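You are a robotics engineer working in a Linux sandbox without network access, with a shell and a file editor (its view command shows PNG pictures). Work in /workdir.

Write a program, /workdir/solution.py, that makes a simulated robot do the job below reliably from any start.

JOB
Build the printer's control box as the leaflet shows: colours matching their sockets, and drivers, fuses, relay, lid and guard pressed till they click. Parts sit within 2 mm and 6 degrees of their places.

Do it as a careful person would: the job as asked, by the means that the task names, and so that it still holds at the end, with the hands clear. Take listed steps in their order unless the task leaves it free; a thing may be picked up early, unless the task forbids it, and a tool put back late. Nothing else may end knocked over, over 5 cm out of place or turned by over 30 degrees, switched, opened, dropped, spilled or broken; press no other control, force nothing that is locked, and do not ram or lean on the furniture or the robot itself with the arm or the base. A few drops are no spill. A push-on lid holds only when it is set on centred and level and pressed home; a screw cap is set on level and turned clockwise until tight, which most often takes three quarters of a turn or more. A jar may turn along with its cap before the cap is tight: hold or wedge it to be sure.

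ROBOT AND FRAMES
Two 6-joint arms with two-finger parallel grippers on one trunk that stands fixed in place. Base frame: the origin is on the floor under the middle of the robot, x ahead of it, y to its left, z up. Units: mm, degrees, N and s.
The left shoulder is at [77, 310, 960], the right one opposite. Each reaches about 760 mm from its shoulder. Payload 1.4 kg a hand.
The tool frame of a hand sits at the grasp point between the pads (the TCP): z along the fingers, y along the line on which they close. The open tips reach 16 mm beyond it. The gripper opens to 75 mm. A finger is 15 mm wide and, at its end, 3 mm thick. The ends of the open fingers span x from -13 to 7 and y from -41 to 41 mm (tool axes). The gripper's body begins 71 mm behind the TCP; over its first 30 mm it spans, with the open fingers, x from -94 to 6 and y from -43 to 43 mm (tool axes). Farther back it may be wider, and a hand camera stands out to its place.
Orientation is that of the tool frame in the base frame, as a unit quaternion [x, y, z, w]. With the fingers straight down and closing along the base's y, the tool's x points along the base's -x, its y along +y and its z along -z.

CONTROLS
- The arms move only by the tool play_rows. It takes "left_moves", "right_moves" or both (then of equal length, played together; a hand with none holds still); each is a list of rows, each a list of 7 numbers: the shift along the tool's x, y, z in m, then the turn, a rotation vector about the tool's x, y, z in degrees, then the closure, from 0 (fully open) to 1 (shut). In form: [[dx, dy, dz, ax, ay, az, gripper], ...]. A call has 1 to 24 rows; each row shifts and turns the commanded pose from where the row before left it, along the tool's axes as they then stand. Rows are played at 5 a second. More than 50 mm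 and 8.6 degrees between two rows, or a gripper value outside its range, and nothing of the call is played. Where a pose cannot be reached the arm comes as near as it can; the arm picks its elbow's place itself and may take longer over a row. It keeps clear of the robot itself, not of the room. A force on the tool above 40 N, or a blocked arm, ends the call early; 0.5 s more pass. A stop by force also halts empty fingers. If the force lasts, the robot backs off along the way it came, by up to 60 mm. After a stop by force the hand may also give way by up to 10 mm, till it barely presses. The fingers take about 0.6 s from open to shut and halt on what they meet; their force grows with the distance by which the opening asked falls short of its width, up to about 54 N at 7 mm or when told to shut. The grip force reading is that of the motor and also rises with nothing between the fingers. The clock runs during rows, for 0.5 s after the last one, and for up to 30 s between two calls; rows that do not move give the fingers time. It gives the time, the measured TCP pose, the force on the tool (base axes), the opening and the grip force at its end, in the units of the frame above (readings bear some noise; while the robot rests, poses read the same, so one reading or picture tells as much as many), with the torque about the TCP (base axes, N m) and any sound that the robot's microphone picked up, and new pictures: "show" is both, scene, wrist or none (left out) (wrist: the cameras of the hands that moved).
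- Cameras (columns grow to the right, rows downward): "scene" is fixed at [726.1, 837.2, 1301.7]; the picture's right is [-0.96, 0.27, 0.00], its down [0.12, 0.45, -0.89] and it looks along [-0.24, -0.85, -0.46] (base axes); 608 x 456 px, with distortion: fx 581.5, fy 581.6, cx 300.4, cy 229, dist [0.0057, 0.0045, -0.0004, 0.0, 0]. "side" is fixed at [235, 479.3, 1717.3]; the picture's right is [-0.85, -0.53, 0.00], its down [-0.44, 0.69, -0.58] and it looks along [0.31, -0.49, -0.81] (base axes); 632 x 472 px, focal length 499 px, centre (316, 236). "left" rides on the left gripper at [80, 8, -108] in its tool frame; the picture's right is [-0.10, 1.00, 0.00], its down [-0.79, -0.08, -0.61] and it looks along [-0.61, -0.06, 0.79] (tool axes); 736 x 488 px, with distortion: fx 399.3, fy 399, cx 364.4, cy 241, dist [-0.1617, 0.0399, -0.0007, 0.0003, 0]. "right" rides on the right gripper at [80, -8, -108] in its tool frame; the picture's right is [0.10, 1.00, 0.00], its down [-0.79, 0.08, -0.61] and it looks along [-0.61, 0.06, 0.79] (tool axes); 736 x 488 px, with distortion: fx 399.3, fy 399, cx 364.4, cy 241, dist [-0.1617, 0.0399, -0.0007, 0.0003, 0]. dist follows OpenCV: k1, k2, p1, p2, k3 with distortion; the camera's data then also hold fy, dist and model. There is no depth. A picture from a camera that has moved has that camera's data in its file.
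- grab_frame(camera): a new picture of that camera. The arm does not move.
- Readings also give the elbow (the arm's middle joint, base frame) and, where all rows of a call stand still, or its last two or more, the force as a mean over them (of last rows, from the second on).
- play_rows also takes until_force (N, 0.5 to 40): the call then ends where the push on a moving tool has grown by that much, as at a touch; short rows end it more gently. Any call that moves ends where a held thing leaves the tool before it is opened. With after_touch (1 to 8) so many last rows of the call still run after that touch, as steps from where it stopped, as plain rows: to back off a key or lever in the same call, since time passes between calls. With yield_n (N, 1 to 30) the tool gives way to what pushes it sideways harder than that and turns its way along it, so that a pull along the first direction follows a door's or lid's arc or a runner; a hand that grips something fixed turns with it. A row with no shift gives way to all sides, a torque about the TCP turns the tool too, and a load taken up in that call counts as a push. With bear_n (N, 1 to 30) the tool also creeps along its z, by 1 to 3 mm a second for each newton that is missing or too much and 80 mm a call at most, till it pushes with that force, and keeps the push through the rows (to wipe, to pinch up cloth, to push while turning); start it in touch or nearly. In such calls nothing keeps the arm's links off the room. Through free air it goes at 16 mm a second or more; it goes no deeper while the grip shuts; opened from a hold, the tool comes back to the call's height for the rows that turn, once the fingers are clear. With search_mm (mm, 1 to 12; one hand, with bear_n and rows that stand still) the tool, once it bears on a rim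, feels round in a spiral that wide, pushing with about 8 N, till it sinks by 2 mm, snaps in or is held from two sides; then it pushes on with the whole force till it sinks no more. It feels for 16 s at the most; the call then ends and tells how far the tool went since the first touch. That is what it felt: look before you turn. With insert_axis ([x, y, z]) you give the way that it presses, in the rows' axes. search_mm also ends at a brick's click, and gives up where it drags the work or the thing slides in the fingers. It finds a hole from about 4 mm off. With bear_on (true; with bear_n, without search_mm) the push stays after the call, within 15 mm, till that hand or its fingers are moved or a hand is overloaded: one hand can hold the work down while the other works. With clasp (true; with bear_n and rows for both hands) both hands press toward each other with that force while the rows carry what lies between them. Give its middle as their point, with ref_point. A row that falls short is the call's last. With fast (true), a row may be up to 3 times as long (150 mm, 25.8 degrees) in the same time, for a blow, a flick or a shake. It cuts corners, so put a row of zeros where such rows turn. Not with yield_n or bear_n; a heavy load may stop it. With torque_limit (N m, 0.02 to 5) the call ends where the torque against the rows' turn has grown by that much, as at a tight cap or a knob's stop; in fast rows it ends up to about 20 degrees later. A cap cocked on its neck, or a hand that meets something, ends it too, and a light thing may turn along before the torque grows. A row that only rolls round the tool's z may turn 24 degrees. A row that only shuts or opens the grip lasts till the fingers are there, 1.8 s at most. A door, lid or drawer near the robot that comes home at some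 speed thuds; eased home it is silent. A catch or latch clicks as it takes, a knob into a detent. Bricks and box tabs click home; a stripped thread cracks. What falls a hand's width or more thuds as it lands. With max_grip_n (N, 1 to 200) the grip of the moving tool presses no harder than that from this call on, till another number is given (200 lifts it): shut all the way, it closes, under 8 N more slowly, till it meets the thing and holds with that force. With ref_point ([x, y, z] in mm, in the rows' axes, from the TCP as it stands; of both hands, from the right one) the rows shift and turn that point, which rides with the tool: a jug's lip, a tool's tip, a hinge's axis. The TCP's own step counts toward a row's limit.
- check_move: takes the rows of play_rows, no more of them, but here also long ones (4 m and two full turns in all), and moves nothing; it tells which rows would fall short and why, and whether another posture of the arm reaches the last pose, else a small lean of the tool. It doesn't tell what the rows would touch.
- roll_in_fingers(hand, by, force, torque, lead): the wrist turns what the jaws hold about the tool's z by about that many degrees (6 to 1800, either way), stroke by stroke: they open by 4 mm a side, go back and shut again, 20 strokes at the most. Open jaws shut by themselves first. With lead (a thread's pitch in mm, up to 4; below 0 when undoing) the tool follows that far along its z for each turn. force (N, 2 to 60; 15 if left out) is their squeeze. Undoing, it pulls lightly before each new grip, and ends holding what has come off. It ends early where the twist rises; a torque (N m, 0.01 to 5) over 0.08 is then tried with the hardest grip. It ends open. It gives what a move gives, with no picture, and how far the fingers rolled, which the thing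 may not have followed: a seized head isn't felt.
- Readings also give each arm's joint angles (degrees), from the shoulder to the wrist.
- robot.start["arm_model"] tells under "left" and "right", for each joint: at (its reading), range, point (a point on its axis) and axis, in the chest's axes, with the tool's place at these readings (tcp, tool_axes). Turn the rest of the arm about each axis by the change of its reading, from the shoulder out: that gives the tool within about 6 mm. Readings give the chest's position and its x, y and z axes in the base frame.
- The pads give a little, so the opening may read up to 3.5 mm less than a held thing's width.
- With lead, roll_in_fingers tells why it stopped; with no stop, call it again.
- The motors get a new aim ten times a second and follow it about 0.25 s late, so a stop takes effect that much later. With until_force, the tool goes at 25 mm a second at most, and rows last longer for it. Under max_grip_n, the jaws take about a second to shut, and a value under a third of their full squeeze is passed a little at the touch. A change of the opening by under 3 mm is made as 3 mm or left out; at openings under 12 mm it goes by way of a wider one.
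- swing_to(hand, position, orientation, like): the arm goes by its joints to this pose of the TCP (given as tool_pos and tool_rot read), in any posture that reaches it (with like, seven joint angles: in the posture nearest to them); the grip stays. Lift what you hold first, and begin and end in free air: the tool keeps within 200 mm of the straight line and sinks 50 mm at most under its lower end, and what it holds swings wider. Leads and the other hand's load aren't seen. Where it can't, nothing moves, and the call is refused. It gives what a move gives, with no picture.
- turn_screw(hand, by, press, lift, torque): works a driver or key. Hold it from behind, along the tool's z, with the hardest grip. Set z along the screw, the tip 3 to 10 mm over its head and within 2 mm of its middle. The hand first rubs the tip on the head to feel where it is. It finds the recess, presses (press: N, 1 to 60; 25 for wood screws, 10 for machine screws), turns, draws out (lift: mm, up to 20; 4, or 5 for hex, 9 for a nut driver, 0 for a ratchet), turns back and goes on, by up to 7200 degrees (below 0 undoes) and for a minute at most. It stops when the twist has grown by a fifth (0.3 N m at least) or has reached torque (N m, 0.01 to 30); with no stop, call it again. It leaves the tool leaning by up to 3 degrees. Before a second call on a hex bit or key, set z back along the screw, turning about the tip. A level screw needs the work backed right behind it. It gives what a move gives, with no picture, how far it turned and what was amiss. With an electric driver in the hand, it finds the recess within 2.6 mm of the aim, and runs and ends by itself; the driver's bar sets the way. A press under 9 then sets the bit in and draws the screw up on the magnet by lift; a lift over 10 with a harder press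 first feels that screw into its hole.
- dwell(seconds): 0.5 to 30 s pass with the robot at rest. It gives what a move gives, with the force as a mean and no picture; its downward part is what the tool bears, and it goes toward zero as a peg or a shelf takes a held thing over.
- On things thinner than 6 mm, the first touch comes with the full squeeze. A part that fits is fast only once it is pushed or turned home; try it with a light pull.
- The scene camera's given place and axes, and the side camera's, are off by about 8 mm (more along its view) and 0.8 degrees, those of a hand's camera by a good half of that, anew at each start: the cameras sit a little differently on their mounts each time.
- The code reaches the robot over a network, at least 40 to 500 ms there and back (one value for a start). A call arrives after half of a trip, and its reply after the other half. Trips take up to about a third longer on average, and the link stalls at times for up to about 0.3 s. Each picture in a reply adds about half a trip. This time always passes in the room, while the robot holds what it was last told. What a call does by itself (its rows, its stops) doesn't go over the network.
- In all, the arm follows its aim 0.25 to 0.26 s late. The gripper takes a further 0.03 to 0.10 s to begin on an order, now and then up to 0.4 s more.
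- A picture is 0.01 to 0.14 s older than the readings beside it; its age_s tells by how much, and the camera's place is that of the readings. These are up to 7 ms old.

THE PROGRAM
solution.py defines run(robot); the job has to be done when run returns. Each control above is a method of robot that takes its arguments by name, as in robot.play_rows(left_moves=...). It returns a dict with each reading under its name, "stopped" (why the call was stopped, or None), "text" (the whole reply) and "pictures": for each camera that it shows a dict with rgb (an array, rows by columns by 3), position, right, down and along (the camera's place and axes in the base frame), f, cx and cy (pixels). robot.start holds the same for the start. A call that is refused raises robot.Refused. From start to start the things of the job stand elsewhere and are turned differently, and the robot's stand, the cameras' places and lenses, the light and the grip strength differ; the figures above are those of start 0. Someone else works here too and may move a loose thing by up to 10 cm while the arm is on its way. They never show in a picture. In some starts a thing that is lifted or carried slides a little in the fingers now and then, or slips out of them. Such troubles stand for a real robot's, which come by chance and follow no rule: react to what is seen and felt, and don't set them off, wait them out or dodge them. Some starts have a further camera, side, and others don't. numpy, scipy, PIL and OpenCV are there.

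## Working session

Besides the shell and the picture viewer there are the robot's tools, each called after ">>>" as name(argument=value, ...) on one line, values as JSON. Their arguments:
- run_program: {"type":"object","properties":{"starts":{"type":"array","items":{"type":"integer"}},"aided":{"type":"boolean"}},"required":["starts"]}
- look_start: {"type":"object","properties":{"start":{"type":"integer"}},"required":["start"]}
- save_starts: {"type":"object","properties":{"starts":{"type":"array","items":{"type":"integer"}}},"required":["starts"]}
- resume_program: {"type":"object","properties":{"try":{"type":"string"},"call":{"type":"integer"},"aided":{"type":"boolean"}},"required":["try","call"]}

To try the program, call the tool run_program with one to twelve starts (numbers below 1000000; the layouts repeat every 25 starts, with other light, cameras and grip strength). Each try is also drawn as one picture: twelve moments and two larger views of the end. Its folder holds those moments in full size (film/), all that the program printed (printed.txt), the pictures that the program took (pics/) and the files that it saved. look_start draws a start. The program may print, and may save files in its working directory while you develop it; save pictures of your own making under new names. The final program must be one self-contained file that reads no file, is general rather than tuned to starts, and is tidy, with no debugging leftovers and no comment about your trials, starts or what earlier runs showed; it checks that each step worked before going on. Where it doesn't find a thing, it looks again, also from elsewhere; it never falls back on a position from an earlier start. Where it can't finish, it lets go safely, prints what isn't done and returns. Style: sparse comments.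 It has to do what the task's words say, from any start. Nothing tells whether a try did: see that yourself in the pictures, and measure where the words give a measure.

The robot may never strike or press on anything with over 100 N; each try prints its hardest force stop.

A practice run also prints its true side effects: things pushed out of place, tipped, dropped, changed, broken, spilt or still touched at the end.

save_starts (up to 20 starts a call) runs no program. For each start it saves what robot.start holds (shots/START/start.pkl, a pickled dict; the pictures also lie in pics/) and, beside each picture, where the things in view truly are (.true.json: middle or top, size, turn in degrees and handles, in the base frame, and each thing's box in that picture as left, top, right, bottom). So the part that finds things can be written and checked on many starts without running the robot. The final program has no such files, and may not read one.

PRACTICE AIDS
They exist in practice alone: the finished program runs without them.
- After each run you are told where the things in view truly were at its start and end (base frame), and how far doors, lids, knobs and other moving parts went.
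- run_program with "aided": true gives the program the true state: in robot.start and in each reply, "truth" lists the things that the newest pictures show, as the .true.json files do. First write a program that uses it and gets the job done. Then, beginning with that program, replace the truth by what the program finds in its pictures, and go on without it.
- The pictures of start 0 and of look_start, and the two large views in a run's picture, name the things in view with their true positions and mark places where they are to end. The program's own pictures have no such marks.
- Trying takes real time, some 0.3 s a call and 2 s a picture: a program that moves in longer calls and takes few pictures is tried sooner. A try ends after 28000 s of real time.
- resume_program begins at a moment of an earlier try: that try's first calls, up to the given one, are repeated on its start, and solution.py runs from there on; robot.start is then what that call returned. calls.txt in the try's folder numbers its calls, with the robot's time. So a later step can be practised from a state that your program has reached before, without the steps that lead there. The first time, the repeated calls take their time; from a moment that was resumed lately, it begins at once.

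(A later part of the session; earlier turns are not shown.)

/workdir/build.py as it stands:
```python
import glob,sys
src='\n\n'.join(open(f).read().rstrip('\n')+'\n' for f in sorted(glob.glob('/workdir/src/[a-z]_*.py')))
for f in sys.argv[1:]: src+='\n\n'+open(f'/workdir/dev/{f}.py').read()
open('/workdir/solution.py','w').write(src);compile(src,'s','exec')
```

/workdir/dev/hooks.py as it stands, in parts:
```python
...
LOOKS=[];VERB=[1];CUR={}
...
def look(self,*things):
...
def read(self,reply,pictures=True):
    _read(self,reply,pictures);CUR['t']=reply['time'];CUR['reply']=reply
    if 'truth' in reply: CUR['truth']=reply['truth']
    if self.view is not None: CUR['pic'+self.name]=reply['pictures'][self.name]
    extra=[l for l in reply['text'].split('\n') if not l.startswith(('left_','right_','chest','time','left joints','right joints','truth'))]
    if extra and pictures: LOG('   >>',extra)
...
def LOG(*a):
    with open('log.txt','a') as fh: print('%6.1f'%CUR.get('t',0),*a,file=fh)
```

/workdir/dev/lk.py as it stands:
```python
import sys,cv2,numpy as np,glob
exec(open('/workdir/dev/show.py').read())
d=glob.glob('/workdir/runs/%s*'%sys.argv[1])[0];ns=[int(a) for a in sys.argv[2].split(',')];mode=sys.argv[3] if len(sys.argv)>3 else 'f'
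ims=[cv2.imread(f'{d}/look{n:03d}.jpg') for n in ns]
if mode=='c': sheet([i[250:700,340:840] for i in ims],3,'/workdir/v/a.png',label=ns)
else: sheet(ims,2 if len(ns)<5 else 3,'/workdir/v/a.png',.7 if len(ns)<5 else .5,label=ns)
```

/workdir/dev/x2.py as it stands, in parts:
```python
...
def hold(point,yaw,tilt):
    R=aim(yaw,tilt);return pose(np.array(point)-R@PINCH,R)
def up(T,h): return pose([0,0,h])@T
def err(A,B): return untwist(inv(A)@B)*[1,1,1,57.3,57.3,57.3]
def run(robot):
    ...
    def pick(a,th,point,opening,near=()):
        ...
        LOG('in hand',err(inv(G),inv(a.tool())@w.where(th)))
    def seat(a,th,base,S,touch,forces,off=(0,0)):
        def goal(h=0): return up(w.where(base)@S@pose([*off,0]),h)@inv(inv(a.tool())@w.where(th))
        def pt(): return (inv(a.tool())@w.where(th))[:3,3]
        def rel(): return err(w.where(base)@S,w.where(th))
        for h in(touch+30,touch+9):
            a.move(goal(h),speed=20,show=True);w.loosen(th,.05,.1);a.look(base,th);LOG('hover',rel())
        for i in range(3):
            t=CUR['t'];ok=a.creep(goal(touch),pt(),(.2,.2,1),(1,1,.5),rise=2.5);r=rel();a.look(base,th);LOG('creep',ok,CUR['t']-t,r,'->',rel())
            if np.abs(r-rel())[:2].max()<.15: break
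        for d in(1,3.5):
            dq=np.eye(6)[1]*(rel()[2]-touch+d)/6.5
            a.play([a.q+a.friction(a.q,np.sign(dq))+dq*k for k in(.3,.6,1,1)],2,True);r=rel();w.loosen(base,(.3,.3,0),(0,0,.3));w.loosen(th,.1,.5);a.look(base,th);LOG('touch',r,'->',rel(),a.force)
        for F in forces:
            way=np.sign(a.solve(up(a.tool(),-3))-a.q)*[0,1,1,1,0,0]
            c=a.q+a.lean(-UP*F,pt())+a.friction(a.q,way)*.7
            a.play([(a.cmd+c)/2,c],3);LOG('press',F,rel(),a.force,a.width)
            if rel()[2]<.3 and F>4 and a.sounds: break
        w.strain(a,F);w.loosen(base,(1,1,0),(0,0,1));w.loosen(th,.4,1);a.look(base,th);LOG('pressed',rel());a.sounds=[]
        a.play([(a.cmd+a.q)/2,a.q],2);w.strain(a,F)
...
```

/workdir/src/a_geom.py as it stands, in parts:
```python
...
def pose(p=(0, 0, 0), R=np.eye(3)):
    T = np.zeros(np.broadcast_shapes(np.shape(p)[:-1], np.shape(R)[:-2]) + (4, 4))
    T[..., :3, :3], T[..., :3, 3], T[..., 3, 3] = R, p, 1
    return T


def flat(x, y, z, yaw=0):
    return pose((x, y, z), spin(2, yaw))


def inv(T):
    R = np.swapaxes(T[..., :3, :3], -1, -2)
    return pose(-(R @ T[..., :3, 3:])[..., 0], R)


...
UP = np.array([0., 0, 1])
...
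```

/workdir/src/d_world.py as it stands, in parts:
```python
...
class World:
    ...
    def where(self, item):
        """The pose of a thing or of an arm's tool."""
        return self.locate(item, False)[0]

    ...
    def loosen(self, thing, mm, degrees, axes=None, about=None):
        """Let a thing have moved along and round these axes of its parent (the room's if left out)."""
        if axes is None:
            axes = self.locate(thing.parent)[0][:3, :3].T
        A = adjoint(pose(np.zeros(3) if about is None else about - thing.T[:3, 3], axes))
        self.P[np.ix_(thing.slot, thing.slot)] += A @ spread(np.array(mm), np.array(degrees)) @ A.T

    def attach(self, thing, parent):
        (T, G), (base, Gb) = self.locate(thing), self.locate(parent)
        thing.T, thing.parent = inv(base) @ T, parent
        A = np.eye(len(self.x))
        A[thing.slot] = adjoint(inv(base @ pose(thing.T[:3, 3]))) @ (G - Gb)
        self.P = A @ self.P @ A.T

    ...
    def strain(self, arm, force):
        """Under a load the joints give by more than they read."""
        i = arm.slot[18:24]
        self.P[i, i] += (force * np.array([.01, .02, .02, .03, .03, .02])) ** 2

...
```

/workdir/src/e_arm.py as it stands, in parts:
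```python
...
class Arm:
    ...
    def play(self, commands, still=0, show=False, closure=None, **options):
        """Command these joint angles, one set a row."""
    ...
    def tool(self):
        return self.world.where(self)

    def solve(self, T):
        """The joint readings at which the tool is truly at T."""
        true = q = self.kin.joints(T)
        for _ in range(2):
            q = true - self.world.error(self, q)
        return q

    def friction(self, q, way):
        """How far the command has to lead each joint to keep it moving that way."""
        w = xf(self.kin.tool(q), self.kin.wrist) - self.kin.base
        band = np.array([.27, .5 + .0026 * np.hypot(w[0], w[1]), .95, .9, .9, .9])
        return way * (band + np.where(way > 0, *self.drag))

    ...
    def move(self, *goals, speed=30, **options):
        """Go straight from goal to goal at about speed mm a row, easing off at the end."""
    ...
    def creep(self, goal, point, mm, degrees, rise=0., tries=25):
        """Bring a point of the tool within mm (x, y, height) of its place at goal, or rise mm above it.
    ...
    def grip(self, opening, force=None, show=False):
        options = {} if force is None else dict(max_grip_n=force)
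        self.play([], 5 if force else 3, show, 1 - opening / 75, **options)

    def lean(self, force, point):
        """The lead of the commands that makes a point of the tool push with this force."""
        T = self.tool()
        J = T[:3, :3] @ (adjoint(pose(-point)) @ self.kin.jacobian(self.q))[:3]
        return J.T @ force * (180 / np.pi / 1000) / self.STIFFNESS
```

```bash
cd /workdir && cut -c1-170 runs/010_start6/log.txt | sed 's/  */ /g' | awk 'NR>2' | head -130
```

```text
 9.7 look000 l board 0.70,s7 n912; case 0.68,s2 n428; driver0 0.65,s1 n207; driver1 0.68,s1 n210; driver2 0.69,s0 n165; driver3 0.68,s0 n207; red fuse 0.81,s0 n30; ye
 14.7 look001 l board -; case 0.64,s5 n373
 18.7 look002 l board 0.72,s1 n902; driver0 0.71,s1 n209; driver1 0.70,s0 n205; driver2 0.71,s0 n208; driver3 0.68,s0 n205
 22.0 look003 l board 0.67,s1 n771; driver0 0.77,s1 n208; driver1 0.73,s0 n200; driver2 0.80,s1 n208; driver3 0.75,s0 n201
 25.1 look004 l board 0.65,s3 n618; driver0 0.82,s1 n206; driver1 0.77,s0 n194; driver2 0.83,s1 n85; driver3 0.76,s0 n198
 26.6 creep True 1.5 [-0.23 -0.08 -0.25 -0.33 0.08 0.04]
 28.6 width 19.2
 28.6 look005 l board 0.64,s0 n640
 28.6 in hand [ 0.07 0.29 -0.66 0.1 -0.13 -0.02]
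 31.8 look006 l board 0.61,s0 n641
 31.8 in hand [ 0.07 0.25 -0.67 0.1 -0.09 -0.01]
 36.0 look007 l case 0.62,s2 n186; board 0.63,s0 n641
 36.0 hover [-4.63 0.46 33.64 -0.55 0.53 0.12]
 39.0 look008 l case 0.71,s2 n295; board 0.64,s1 n640
 39.0 hover [-1.88 -0.73 11.36 -0.47 0.3 0.12]
 49.6 look009 l case 0.72,s2 n293; board 0.63,s0 n640
 49.6 creep True 10.600000000000001 [ 0.41 0.44 8.15 -0.34 -0.07 -0.14] -> [ 0.01 0.18 8.46 -0.45 -0.02 -0.06]
 54.7 look010 l case 0.71,s0 n295; board 0.64,s0 n640
 54.7 creep True 5.100000000000001 [ 1.01 0.84 9.29 -0.36 -0.22 -0.38] -> [ 1.12 0.44 9.38 -0.43 -0.2 -0.37]
 58.5 look011 l case 0.72,s1 n293; board 0.63,s0 n640
 58.5 creep True 3.799999999999997 [ 0.42 0.63 8.1 -0.37 -0.01 -0.22] -> [ 0.39 0.46 8.37 -0.43 -0. -0.14]
 60.4 look012 l case 0.71,s8 n327; board 0.65,s0 n558
 60.4 touch [-1.26 -0.89 1.49 -0.9 0.55 -0.16] -> [-0.33 -0.37 2.04 -0.92 0.41 -0.04] [-0.9 0.88 0.58]
 62.3 look013 l case 0.73,s9 n323; board 0.66,s0 n568
 62.3 touch [ 0.44 0.08 2.93 -0.79 0.2 -0.03] -> [-0.23 -0.33 2.25 -0.87 0.33 -0.04] [ 1.43 -1.43 -1.97]
 64.0 press 2 [-1.3 -0.73 -0.46 -0.94 0.58 -0.07] [-0.07 0.09 3.67] 19.2
 65.6 press 5 [-1.78 -0.83 -1.07 -0.95 0.69 -0.03] [ 1.35 -0.36 9.3 ] 19.2
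 66.3 look014 l case 0.68,s3 n340; board 0.67,s0 n540
 66.3 pressed [-0.21 -0.16 0.38 -0.62 0.17 -0. ]
 73.0 look015 l case 0.70,s1 n366; board 0.66,s2 n768
 73.0 board [-0.19 -0.31 12.02 -0.31 0.03 -0.03]
 77.9 look016 l driver0 0.71,s0 n185; driver1 0.72,s1 n188; driver2 0.67,s1 n222; driver3 0.71,s0 n224; red fuse 0.66,s1 n67; yellow fuse 0.76,s0 n65
 81.3 look017 l driver0 0.79,s0 n183; driver1 0.77,s1 n180; driver2 0.72,s1 n216; driver3 0.77,s0 n71; red fuse 0.71,s1 n67; yellow fuse 0.80,s0 n63
 84.3 look018 l driver0 0.79,s1 n180; driver1 0.79,s0 n169; driver2 0.74,s0 n202; driver3 -; red fuse 0.70,s1 n67; yellow fuse 0.79,s0 n61
 87.6 creep True 3.299999999999997 [-0.21 0.01 -0.44 -0.13 -0.14 0.16]
 89.8 width 10.8
 89.8 look019 l driver0 0.80,s0 n117
 89.8 in hand [ 0.03 0.34 -0.93 0.05 -0.17 0.25]
 92.8 look020 l driver0 0.81,s0 n116
 92.8 in hand [-0.02 0.34 -0.96 0.04 -0.02 0.32]
 97.9 look021 l board 0.63,s1 n907; driver0 0.76,s0 n122
 97.9 hover [-4.18 -1.68 33.49 -0.55 0.37 0.2 ]
 100.8 look022 l board 0.56,s0/0.56,s0/0.56,s0 n845; driver0 0.71,s0 n122
 100.8 hover [-2.09 -1.42 11.48 -0.47 0.34 -0.04]
 110.7 look023 l board 0.60,s1 n838; driver0 0.69,s0 n120
 110.7 creep True 9.900000000000006 [ 0.67 0.65 8.49 -0.26 -0.14 0.11] -> [ 0.88 0.09 8.62 -0.3 -0.15 0.17]
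 131.3 look024 l board 0.58,s1 n842; driver0 0.71,s0 n120
 131.3 creep True 20.60000000000001 [ 0.59 0.5 8.54 -0.2 -0.05 0.33] -> [ 0.76 0.13 8.74 -0.14 -0.09 0.36]
 134.9 look025 l board 0.58,s0 n836; driver0 0.70,s0 n120
 134.9 creep True 3.5999999999999943 [ 0.4 0.48 8.54 -0.01 -0.02 0.02] -> [ 0.61 0.21 8.71 -0.07 -0.03 0.07]
 136.8 look026 l board 0.58,s3 n827; driver0 0.66,s0 n120
 136.8 touch [-0.35 -0.64 6.23 -0.35 0.27 0.06] -> [ 0.15 -0.32 6.62 -0.26 0.25 -0.08] [-2.66 2.06 2.41]
 138.7 look027 l board 0.58,s1 n829; driver0 0.66,s0 n120
 138.7 touch [ 0.03 -0.38 6.4 -0.27 0.27 -0.08] -> [ 0.16 -0.29 6.51 -0.25 0.27 -0.08] [-2.39 1.45 3.34]
 140.5 press 3 [-0.3 0.22 6.06 -0.1 0.41 -0.02] [-0.02 -0.33 3.87] 10.8
 142.1 press 6 [-0.41 0.09 4.66 -0.09 0.41 -0.05] [ 0.61 -0.21 7.73] 10.8
 143.7 press 9 [-0.94 -0.06 4.16 -0.09 0.52 -0.01] [ 0.68 0.27 11.39] 10.8
 145.3 press 12 [-1.05 -0.26 2.03 0.03 0.41 -0.06] [ 1. -0.34 13.96] 10.8
 146.8 >> ['heard: snap']
 146.8 press 16 [-1.79 -0.48 -1.44 -0.09 0.65 -0.11] [ 0.47 0.13 18.77] 10.8
 147.6 look028 l board 0.62,s1 n726; driver0 0.60,s0 n122
 147.6 pressed [ 0.04 -0.06 0.5 0.21 0.2 0.02]
 153.8 look029 l board 0.64,s1 n828; driver0 0.67,s1 n185
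 153.8 after [ 0.38 0.21 0.07 0.33 -0.83 -0.31]
 158.6 look030 l driver1 0.75,s1 n186; driver2 -; driver3 0.73,s0 n222; red fuse -; yellow fuse 0.78,s0 n67
 161.9 look031 l driver1 0.80,s1 n183; driver2 0.73,s1 n93; driver3 0.74,s0 n214; red fuse 0.72,s0 n31; yellow fuse 0.78,s0 n67
 165.1 look032 l driver1 0.78,s0 n182; driver2 0.75,s1 n167; driver3 0.72,s0 n201; red fuse 0.76,s1 n45; yellow fuse 0.78,s0 n66
 169.8 creep True 4.700000000000017 [-0. 0.15 0.27 -0.1 0.2 0.6 ]
 171.9 width 11.2
 171.9 look033 l driver1 0.79,s0 n109
 171.9 in hand [ 0.05 0.63 -0.14 0.29 -0.16 0.37]
 175.0 look034 l driver1 0.77,s0 n116
 175.0 in hand [ 0.03 0.64 -0.16 0.27 -0.17 0.34]
 180.1 look035 l board 0.64,s0 n763; driver1 0.76,s0 n115
 180.1 hover [-1.09 2.25 37.6 0.22 -0.16 0.55]
 183.1 look036 l board 0.55,s1/0.56,s0/0.56,s0 n788; driver1 0.69,s0 n117
 183.1 hover [-1.57 0.29 13.72 -0.04 0.14 -0.01]
 198.9 look037 l board 0.58,s1 n767; driver1 0.69,s0 n114
 198.9 creep True 15.800000000000011 [ 0.6 1.25 8.37 -0.04 -0.25 0.02] -> [ 0.92 0.37 8.65 -0. -0.4 0.03]
 204.0 look038 l board 0.57,s0 n766; driver1 0.68,s0 n113
 204.0 creep True 5.099999999999994 [ 0.47 1.48 8.31 0.19 -0.16 0.15] -> [ 0.39 0.92 8.68 0.29 -0.25 0.22]
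 206.3 look039 l board 0.57,s1 n771; driver1 0.69,s0 n113
 206.3 creep True 2.3000000000000114 [ 0.52 1.25 8.43 0.32 -0.24 -0.2 ] -> [ 0.18 0.82 8.78 0.36 -0.21 -0.02]
 208.2 look040 l board 0.58,s7 n743; driver1 0.65,s0 n110
 208.2 touch [-0.79 -0.07 6.76 0.16 0.02 -0.05] -> [ 0.11 0.21 7.26 0.25 -0.04 -0.02] [-1.75 1.71 2.52]
 210.1 look041 l board 0.55,s0/0.55,s0/0.55,s0 n761; driver1 0.62,s0 n110
 210.1 touch [-0.02 0.1 7.04 0.25 -0.02 -0.02] -> [ 0.12 0.19 7.11 0.32 -0.03 -0.04] [-0.64 0.8 2.8 ]
 212.8 press 3 [ 0.05 0.33 6.43 0.43 0.01 -0.04] [ 0.55 -0.13 3.9 ] 11.2
 214.4 press 6 [-0.51 0.16 4.93 0.43 0.12 -0.03] [-0.16 0.68 7.66] 11.2
 215.9 press 9 [-0.93 0.08 2.99 0.55 0.12 -0.04] [ 2.27 -1.73 14.08] 11.2
 217.5 press 12 [-1.35 0.05 2.48 0.55 0.23 -0.02] [ 1.6 -1.01 15.54] 11.2
 219.1 press 16 [-1.66 -0.2 1.39 0.55 0.25 -0.15] [ 0.26 0.22 19.17] 11.2
 220.7 >> ['heard: snap']
 220.7 press 20 [-2.25 -0.9 -2.14 0.44 0.37 -0.23] [ 0.73 0.52 22.32] 11.2
 221.4 look042 l board 0.61,s1 n650; driver1 0.57,s0 n115
 221.4 pressed [ 0.03 0.03 0.25 0.59 -0.05 0.12]
 227.6 look043 l board 0.57,s1 n758; driver1 0.67,s5 n177
 227.6 after [ 0.44 0.95 -1.09 0.7 -1.14 0.01]
 232.8 look044 l driver2 0.71,s0 n184; driver3 0.70,s0 n188; red fuse 0.67,s1 n65; yellow fuse 0.75,s0 n63
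 236.2 look045 l driver2 0.81,s1 n182; driver3 0.79,s1 n180; red fuse 0.72,s0 n65; yellow fuse 0.78,s0 n43
 239.3 look046 l driver2 0.79,s0 n182; driver3 0.81,s0 n173; red fuse 0.66,s0 n64; yellow fuse -
 244.0 creep True 4.699999999999989 [-0.09 -0.01 0.55 -0.14 0.02 -0.13]
 246.1 width 11.2
 246.1 look047 l driver2 0.79,s0 n113
 246.1 in hand [-0.07 0.32 0.06 0.28 0.15 0.08]
 249.2 look048 l driver2 0.79,s0 n113
 249.2 in hand [-0.07 0.35 0.04 0.35 0.2 0. ]
 255.7 look049 l board 0.64,s0 n675; driver2 0.74,s0 n123
 255.7 hover [-2.76 2.27 37.92 0.05 -0.29 0.62]
 258.7 look050 l board 0.60,s1 n697; driver2 0.66,s0 n124
 258.7 hover [-1.09 -0.39 13.51 -0.23 0.23 0.25]
 274.1 look051 l board 0.58,s11 n674; driver2 0.66,s0 n119
 274.1 creep True 15.400000000000034 [ 1.47 0.91 9.22 -0.27 -0.12 -0.22] -> [ 0.72 0.36 8.91 -0.35 -0.01 -0.06]
 292.9 look052 l board 0.56,s1 n683; driver2 0.66,s0 n124
 292.9 creep True 18.799999999999955 [ 1.61 0.56 9.2 -0.31 -0.24 0.31] -> [ 1.81 0.18 9.59 -0.38 -0.19 0.31]
 296.6 look053 l board 0.60,s2 n682; driver2 0.67,s0 n123
 296.6 creep True 3.7000000000000455 [ 1.41 0.45 8.4 -0.43 0.03 0.32] -> [ 1.48 0.25 8.71 -0.32 -0.05 0.44]
 298.5 look054 l board 0.58,s5 n674; driver2 0.63,s0 n120
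 298.5 touch [ 0.22 -0.26 6.74 -0.44 0.29 0.43] -> [-0.02 -0.04 7.15 -0.4 0.31 0.52] [-1.39 1.29 1.78]
 300.5 look055 l board 0.58,s2 n670; driver2 0.60,s0 n121
 300.5 touch [-0.08 -0.24 6.84 -0.45 0.32 0.49] -> [-0.03 -0.18 7.07 -0.42 0.36 0.6 ] [-1.47 1.36 2.48]
 302.2 press 3 [-0.59 -0.15 6.11 -0.33 0.44 0.62] [ 0.05 -0.1 3.35] 11.2
 303.8 press 6 [-0.73 -0.23 4.85 -0.45 0.57 0.57] [-0.08 0.08 5.9 ] 11.2
 305.4 press 9 [-1.29 -0.42 3.75 -0.45 0.68 0.6 ] [-0.43 0.99 9.86] 11.2
 306.9 press 12 [-1.52 -0.53 1.68 -0.57 0.91 0.64] [-2.77 3.12 13.22] 11.2
 308.5 >> ['heard: snap']
 308.5 press 16 [-1.97 -0.79 -1.96 -0.81 1.27 0.56] [-2.76 3.08 17.13] 11.2
 309.3 look056 l board 0.61,s11 n579; driver2 0.60,s0 n121
 309.3 pressed [-0.04 -0.22 0.13 -0.05 0.44 0.79]
 315.5 look057 l board 0.59,s2 n681; driver2 0.71,s2 n184
```

```bash
cd /workdir && cut -c1-250 runs/010_start6/log.txt | sed 's/  */ /g' | tail -12; python dev/lk.py 010 28,57,60,62
```

```text
 315.5 look057 l board 0.59,s2 n681; driver2 0.71,s2 n184
 315.5 after [ 0.37 0.21 -0.26 0.11 -0.88 0.43]
 321.0 look058 l driver3 0.72,s0 n185; red fuse -; yellow fuse 0.70,s0 n65
 324.3 look059 l driver3 0.80,s0 n185; red fuse -; yellow fuse 0.79,s0 n65
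 327.4 look060 l driver3 0.79,s0 n177; red fuse 0.70,s0 n50; yellow fuse 0.78,s0 n64
 333.4 creep True 6.0 [-0.37 -0.06 0.3 -0.55 0.16 0.13]
 335.6 width 11.2
 335.6 look061 l driver3 0.81,s0 n116
 335.6 in hand [ 0.05 0.08 -0.28 -0.19 -0.25 0.23]
 338.7 look062 l driver3 0.82,s0 n115
 338.7 in hand [ 0.08 0.1 -0.28 -0.35 -0.19 0.1 ]
 338.7 TROUBLE a pose is out of reach
```

View /workdir/v/a.png

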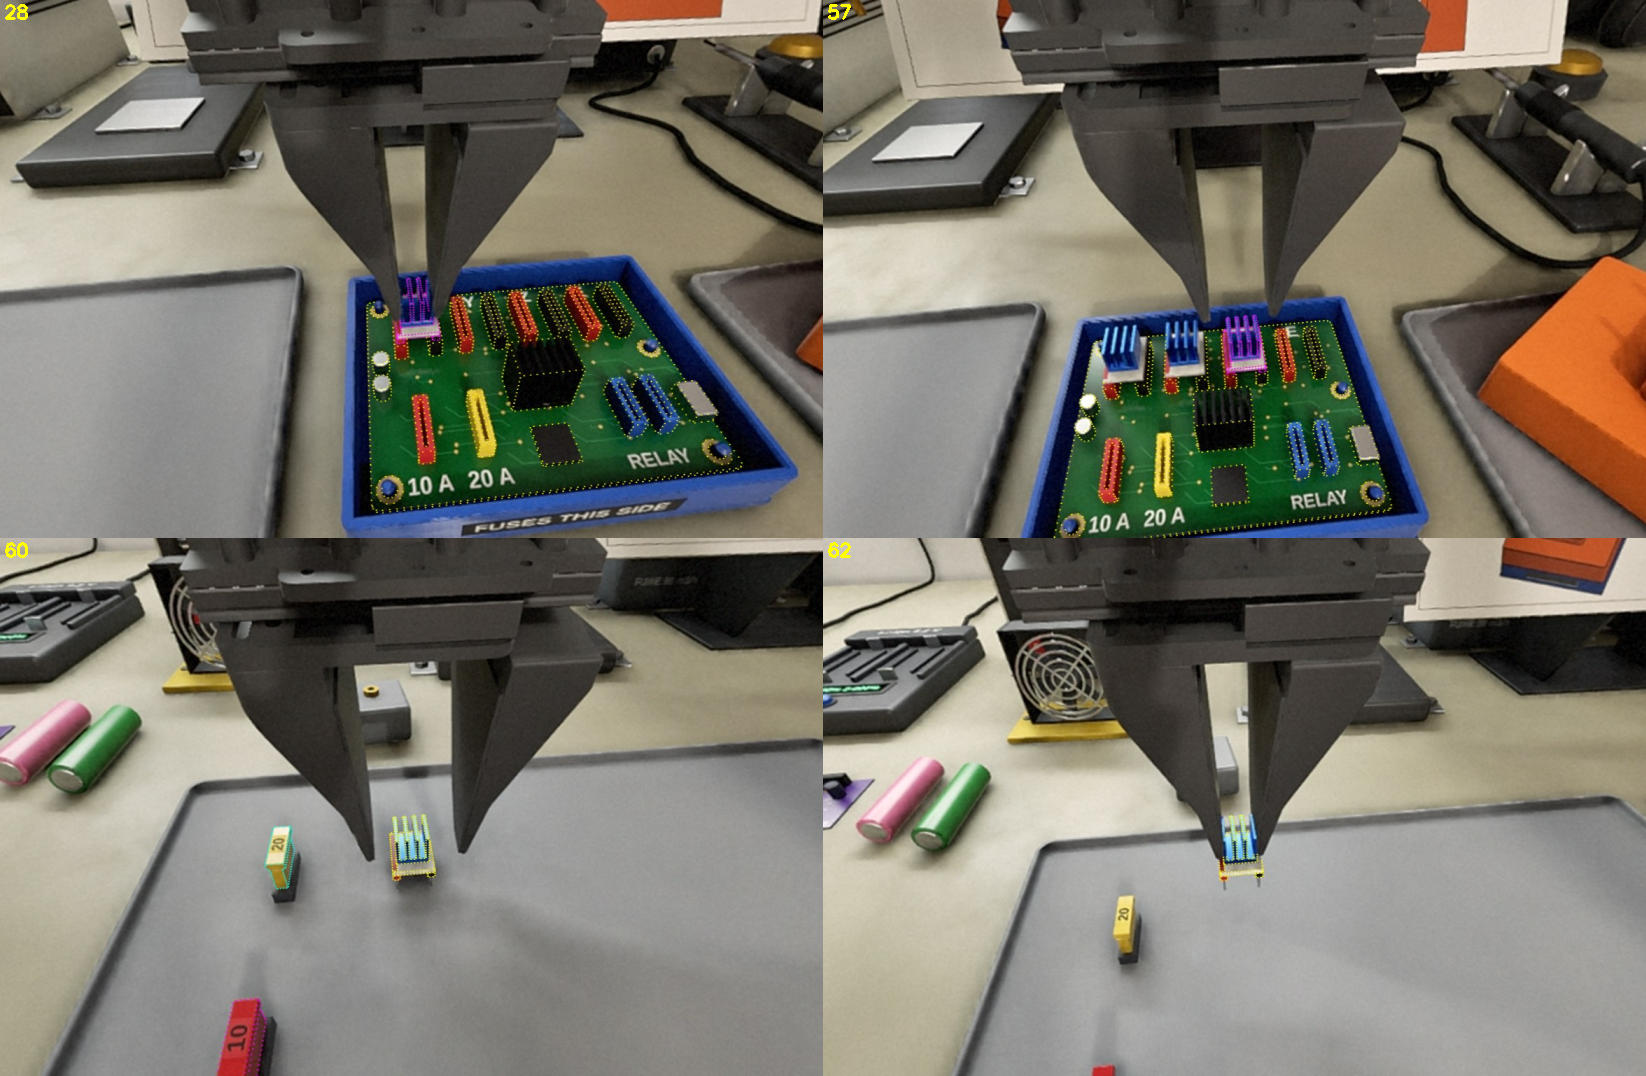

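```bash
cd /workdir && python - <<'E'
s=open('dev/x2.py').read()
a=s.index("    def seat(");
s=s[:a]+'''    def probe(a,th,base,S,touch,offs):
        def goal(h=0): return up(w.where(base)@S@pose([*off,0]),h)@inv(inv(a.tool())@w.where(th))
        def pt(): return (inv(a.tool())@w.where(th))[:3,3]
        def rel(): return err(w.where(base)@S,w.where(th))
        VERB[0]=0;off=(0,0)
        a.move(goal(touch+30),speed=20,show=True);a.look(base,th)
        for off in offs:
            a.move(up(a.tool(),9) if rel()[2]<15 else goal(touch+10),goal(touch+7),speed=6,show=True);w.loosen(th,.3,.7);w.loosen(base,(.5,.5,0),(0,0,.5));a.look(base,th)
            for i in range(2):
                t=CUR['t'];ok=a.creep(goal(touch+.7),pt(),(.25,.25,.7),(1,1,.5),rise=1.5);a.look(base,th)
            r0=rel();T0=w.where(base)
            dq=np.eye(6)[1]*(rel()[2]-touch+.5)/6.5
            a.play([a.q+a.friction(a.q,np.sign(dq))+dq*k for k in(.3,.6,1,1)],2,True);w.loosen(base,(.3,.3,0),(0,0,.3));w.loosen(th,.1,.5);a.look(base,th);r1=rel()
            zs=[]
            for F in(3,6,9):
                way=np.sign(a.solve(up(a.tool(),-3))-a.q)*[0,1,1,1,0,0]
                c=a.q+a.lean(-UP*F,pt())+a.friction(a.q,way)*.7
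                a.play([(a.cmd+c)/2,c],3,F==9);zs.append(rel()[2])
            w.strain(a,F);w.loosen(base,(1,1,0),(0,0,1));w.loosen(th,.4,1);a.look(base,th)
            LOG(th.name,off,'before',r0[:3],'touch',r1[:3],'read',np.array(zs),'seen',rel(),'base',err(T0,w.where(base))[[0,1,5]],'look',len(LOOKS)-1)
            a.play([(a.cmd+a.q)/2,a.q],2);w.strain(a,F)
            c=a.q+a.lean(UP*3,pt());a.play([c],3)
            if a.sounds: break
        a.move(up(a.tool(),30),speed=8)
    try:
        L.move(up(w.where(board)@hold([2,-9,17],90,0),130),show=True);L.look(board,case,*drivers,*fuses)
        L.move(up(w.where(board)@hold([-30,-9,17],90,10),50),show=True);L.look(board,case,*drivers,*fuses)
        offs=[(0,2.5),(0,-2.5),(1.6,0),(-1.6,0),(0,1.7),(0,-1.7),(1.1,0),(-1.1,0),(0,1),(0,-1),(.6,0)]
        for d,S,p,op,touch in((drivers[0],flat(-36,21,2.95),[0,0,17],30,6.15),(fuses[0],flat(-38,-20,2.45),[0,0,16],25,6.65)):
            pick(L,d,p,op,[t for t in drivers+fuses if t.parent is None and t is not d])
            probe(L,d,board,S,touch,offs)
            L.move(hold([330,400 if d is drivers[0] else 370,830],0,10));L.move(up(L.tool(),-55),speed=8);L.grip(30);w.attach(d,None);d.T=None;L.move(up(L.tool(),60))
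    except Trouble as e: LOG('TROUBLE',e)
'''
s=s.replace("[330,400 if d is drivers[0] else 370,830]","[430,350,828]")
open('dev/x3.py','w').write(s)
E
python build.py show hooks x3
```

```text
(no output)
```

>>> run_program(starts=[6], aided=true)

```text
start 6: the program crashed; ended at 790 s after 519 calls; force stops 0; side effects: none; picture: runs/011_start6/film.png
truly, at the start (base frame, mm): controller case middle [411.0, -39.0, 761.0], turned -89.0 degrees; main board middle [387.0, 133.0, 765.0], turned -88.0 degrees; case fan middle [334.0, -430.0, 759.0], turned 150.0 degrees; stepper driver middle [347.0, 271.0, 765.0], turned -88.0 degrees; stepper driver middle [348.0, 229.0, 765.0], turned -88.0 degrees; stepper driver middle [412.0, 274.0, 765.0], turned -88.0 degrees; stepper driver middle [413.0, 232.0, 765.0], turned -88.0 degrees; blade fuse middle [345.0, 319.0, 764.0], turned -88.0 degrees; blade fuse middle [410.0, 321.0, 764.0], turned -88.0 degrees; relay middle [483.0, -507.0, 758.0], turned 98.0 degrees; case lid middle [384.0, -217.0, 781.0], turned 33.0 degrees; fan guard middle [361.0, -335.0, 758.0], turned -51.0 degrees; board tray middle [379.0, 210.0, 755.0], turned -88.0 degrees; lid tray middle [370.0, -301.0, 754.0], turned -86.0 degrees; brass insert middle [530.0, 290.0, 772.0], slid to 0.0 (shut 0.0, open 3.0); sensor block middle [530.0, 290.0, 761.0], turned -82.0 degrees
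truly, at the end (base frame, mm): controller case middle [411.0, -39.0, 761.0], turned -89.0 degrees; main board middle [400.0, 326.0, 785.0], turned -90.0 degrees; case fan middle [334.0, -430.0, 759.0], turned 150.0 degrees; stepper driver middle [334.0, 273.0, 765.0], turned -90.0 degrees; stepper driver middle [419.0, 361.0, 781.0], turned -90.0 degrees; stepper driver middle [399.0, 274.0, 765.0], turned -90.0 degrees; stepper driver middle [399.0, 232.0, 765.0], turned -90.0 degrees; blade fuse middle [334.0, 321.0, 764.0], turned -90.0 degrees; blade fuse middle [398.0, 321.0, 764.0], turned -90.0 degrees; relay middle [483.0, -507.0, 758.0], turned 98.0 degrees; case lid middle [384.0, -217.0, 781.0], turned 33.0 degrees; fan guard middle [361.0, -335.0, 758.0], turned -51.0 degrees; board tray middle [364.0, 212.0, 755.0], turned -90.0 degrees; lid tray middle [370.0, -301.0, 754.0], turned -86.0 degrees; brass insert middle [530.0, 290.0, 772.0], slid to 0.0 (shut 0.0, open 3.0); sensor block middle [530.0, 290.0, 761.0], turned -82.0 degrees
truly, parts that move: brass insert slides from 0 (shut) to 3 (open) mm: 0 at the start, 0 to 0 on the way, 0 at the end
Traceback (most recent call last):
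  File "solution.py", line 1041, in run
    pick(L,d,p,op,[t for t in drivers+fuses if t.parent is None and t is not d])
    ~~~~^^^^^^^^^^^^^^^^^^^^^^^^^^^^^^^^^^^^^^^^^^^^^^^^^^^^^^^^^^^^^^^^^^^^^^^^
  File "solution.py", line 1004, in pick
    a.move(up(w.where(th)@G,h)@pose([0,0,-.4*h]),show=True,closure=1-(75 if h>50 else opening)/75);a.look(th,*near)
                                                                                                   ~~~~~~^^^^^^^^^^
  File "solution.py", line 959, in look
    CUR['log']=[];r=_look(self,*things);w=self.world
                    ~~~~~^^^^^^^^^^^^^^
  File "solution.py", line 799, in look
    return [self.world.track(self, view, thing) for thing in things]
            ~~~~~~~~~~~~~~~~^^^^^^^^^^^^^^^^^^^
  File "solution.py", line 953, in track
    CUR['fits']=[];r=_track(self,arm,view,thing)
                     ~~~~~~^^^^^^^^^^^^^^^^^^^^^
  File "solution.py", line 690, in track
    T, _, S = self.relative(arm, thing)
              ~~~~~~~~~~~~~^^^^^^^^^^^^
  File "solution.py", line 592, in relative
    (C, Gc), (T, G) = self.locate(arm), self.locate(item, False)
                                        ~~~~~~~~~~~^^^^^^^^^^^^^
  File "solution.py", line 583, in locate
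    G[:, item.slot] += adjoint(base @ pose(item.T[:3, 3]))
                                           ~~~~~~^^^^^^^
TypeError: 'NoneType' object is not subscriptable
```

```bash
cd /workdir && cut -c1-250 runs/011_start6/log.txt | sed 's/  */ /g' | grep -v 'look0'
```

```text
 0.0 True True [ 0.29 1.82 -5.97 0.01 -0. -0. ]
 1.1 True True [ 1. -5.2 -1.35 0. -0. -0. ]
 28.0 creep True 2.8999999999999986 [-0.14 -0.49 -0.12 -0.22 -0.09 0.29]
 30.2 width 11.2
 30.2 in hand [-0.03 0.22 -0.26 0.13 -0.05 0.25]
 33.3 in hand [-0.06 0.22 -0.3 0.09 0.1 0.25]
 61.8 driver0 (0, 2.5) before [-0. 1.46 7.47] touch [0.02 1.44 7.32] read [6.45 6.35 6.46] seen [0.01 1.31 6.83 0.13 0.2 0.18] base [-0.22 -1.28 0.38] look 12
 147.6 driver0 (0, -2.5) before [ 1.42 1.02 15.73] touch [-0.89 -3.24 7.68] read [7.46 7.35 7.4 ] seen [-0.9 -3.26 7.61 -2.85 1.09 -1.65] base [-0.66 -0.38 -0.12] look 17
 180.6 driver0 (1.6, 0) before [ 0.08 -1.7 6.89] touch [ 0.14 -1.51 6.42] read [3.46 3.36 3.52] seen [ 0.09 -1.38 6.09 -1.13 -0.35 0.07] base [-1.01 1.28 1.34] look 22
 265.7 driver0 (-1.6, 0) before [ 1.57 -0.4 16.85] touch [-1.03 -5.41 7.42] read [6.99 6.89 7.12] seen [-1.03 -5.41 7.34 -0.26 3.2 0.15] base [-0.51 -0.19 -0.11] look 27
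 313.2 driver0 (0, 1.7) before [0.92 2.08 8.97] touch [0.06 1.07 7.11] read [6.52 5.53 5.25] seen [0.02 0.58 5.55 0.43 1.3 0.13] base [-0.16 -0.28 -0.09] look 32
 398.1 driver0 (0, -1.7) before [-0.31 -0.2 7.9 ] touch [-0.01 0.38 6.67] read [ 1.59 -3.64 -3.84] seen [-0.09 0.76 6.47 -1.65 2.69 -2.94] base [-1.79 -7.06 2.89] look 37
 482.9 driver0 (1.1, 0) before [ 0.11 -0.88 14.16] touch [-2.02 -4.76 7.33] read [6.79 6.69 6.83] seen [-1.97 -4.68 7.27 -0.89 0.7 0.66] base [-0.48 -0.43 -0.05] look 42
 507.7 driver0 (-1.1, 0) before [-0.6 0.33 8.49] touch [-0.09 -0.17 7.5 ] read [6.15 5.36 4.87] seen [-0.04 -0.32 4.74 -0.62 1.02 -0.57] base [-1.42 -0.66 0.42] look 47
 593.5 driver0 (0, 1) before [ 0.11 -0.39 4.96] touch [ 0.02 -0.51 5.18] read [ 2.3 -4.05 -7.94] seen [ 0.14 -0.26 4.41 -1.54 3.64 -1.17] base [-10. -21.29 0.69] look 52
 680.4 driver0 (0, -1) before [ 0.08 -0.45 5.17] touch [ 0.07 -0.41 5.21] read [ 3.09 -3.11 -7.32] seen [ 0.09 -0.41 4.68 0.71 1.66 -0.51] base [ -7.72 -13.56 -0.08] look 57
 766.9 driver0 (0.6, 0) before [ 0.02 -0.42 5.04] touch [-0. -0.44 5.06] read [ 2.23 -3.61 -9.34] seen [-11.61 -20.72 -9.41 -16.24 2.51 -0.79] base [0.26 0.16 0.06] look 62
```

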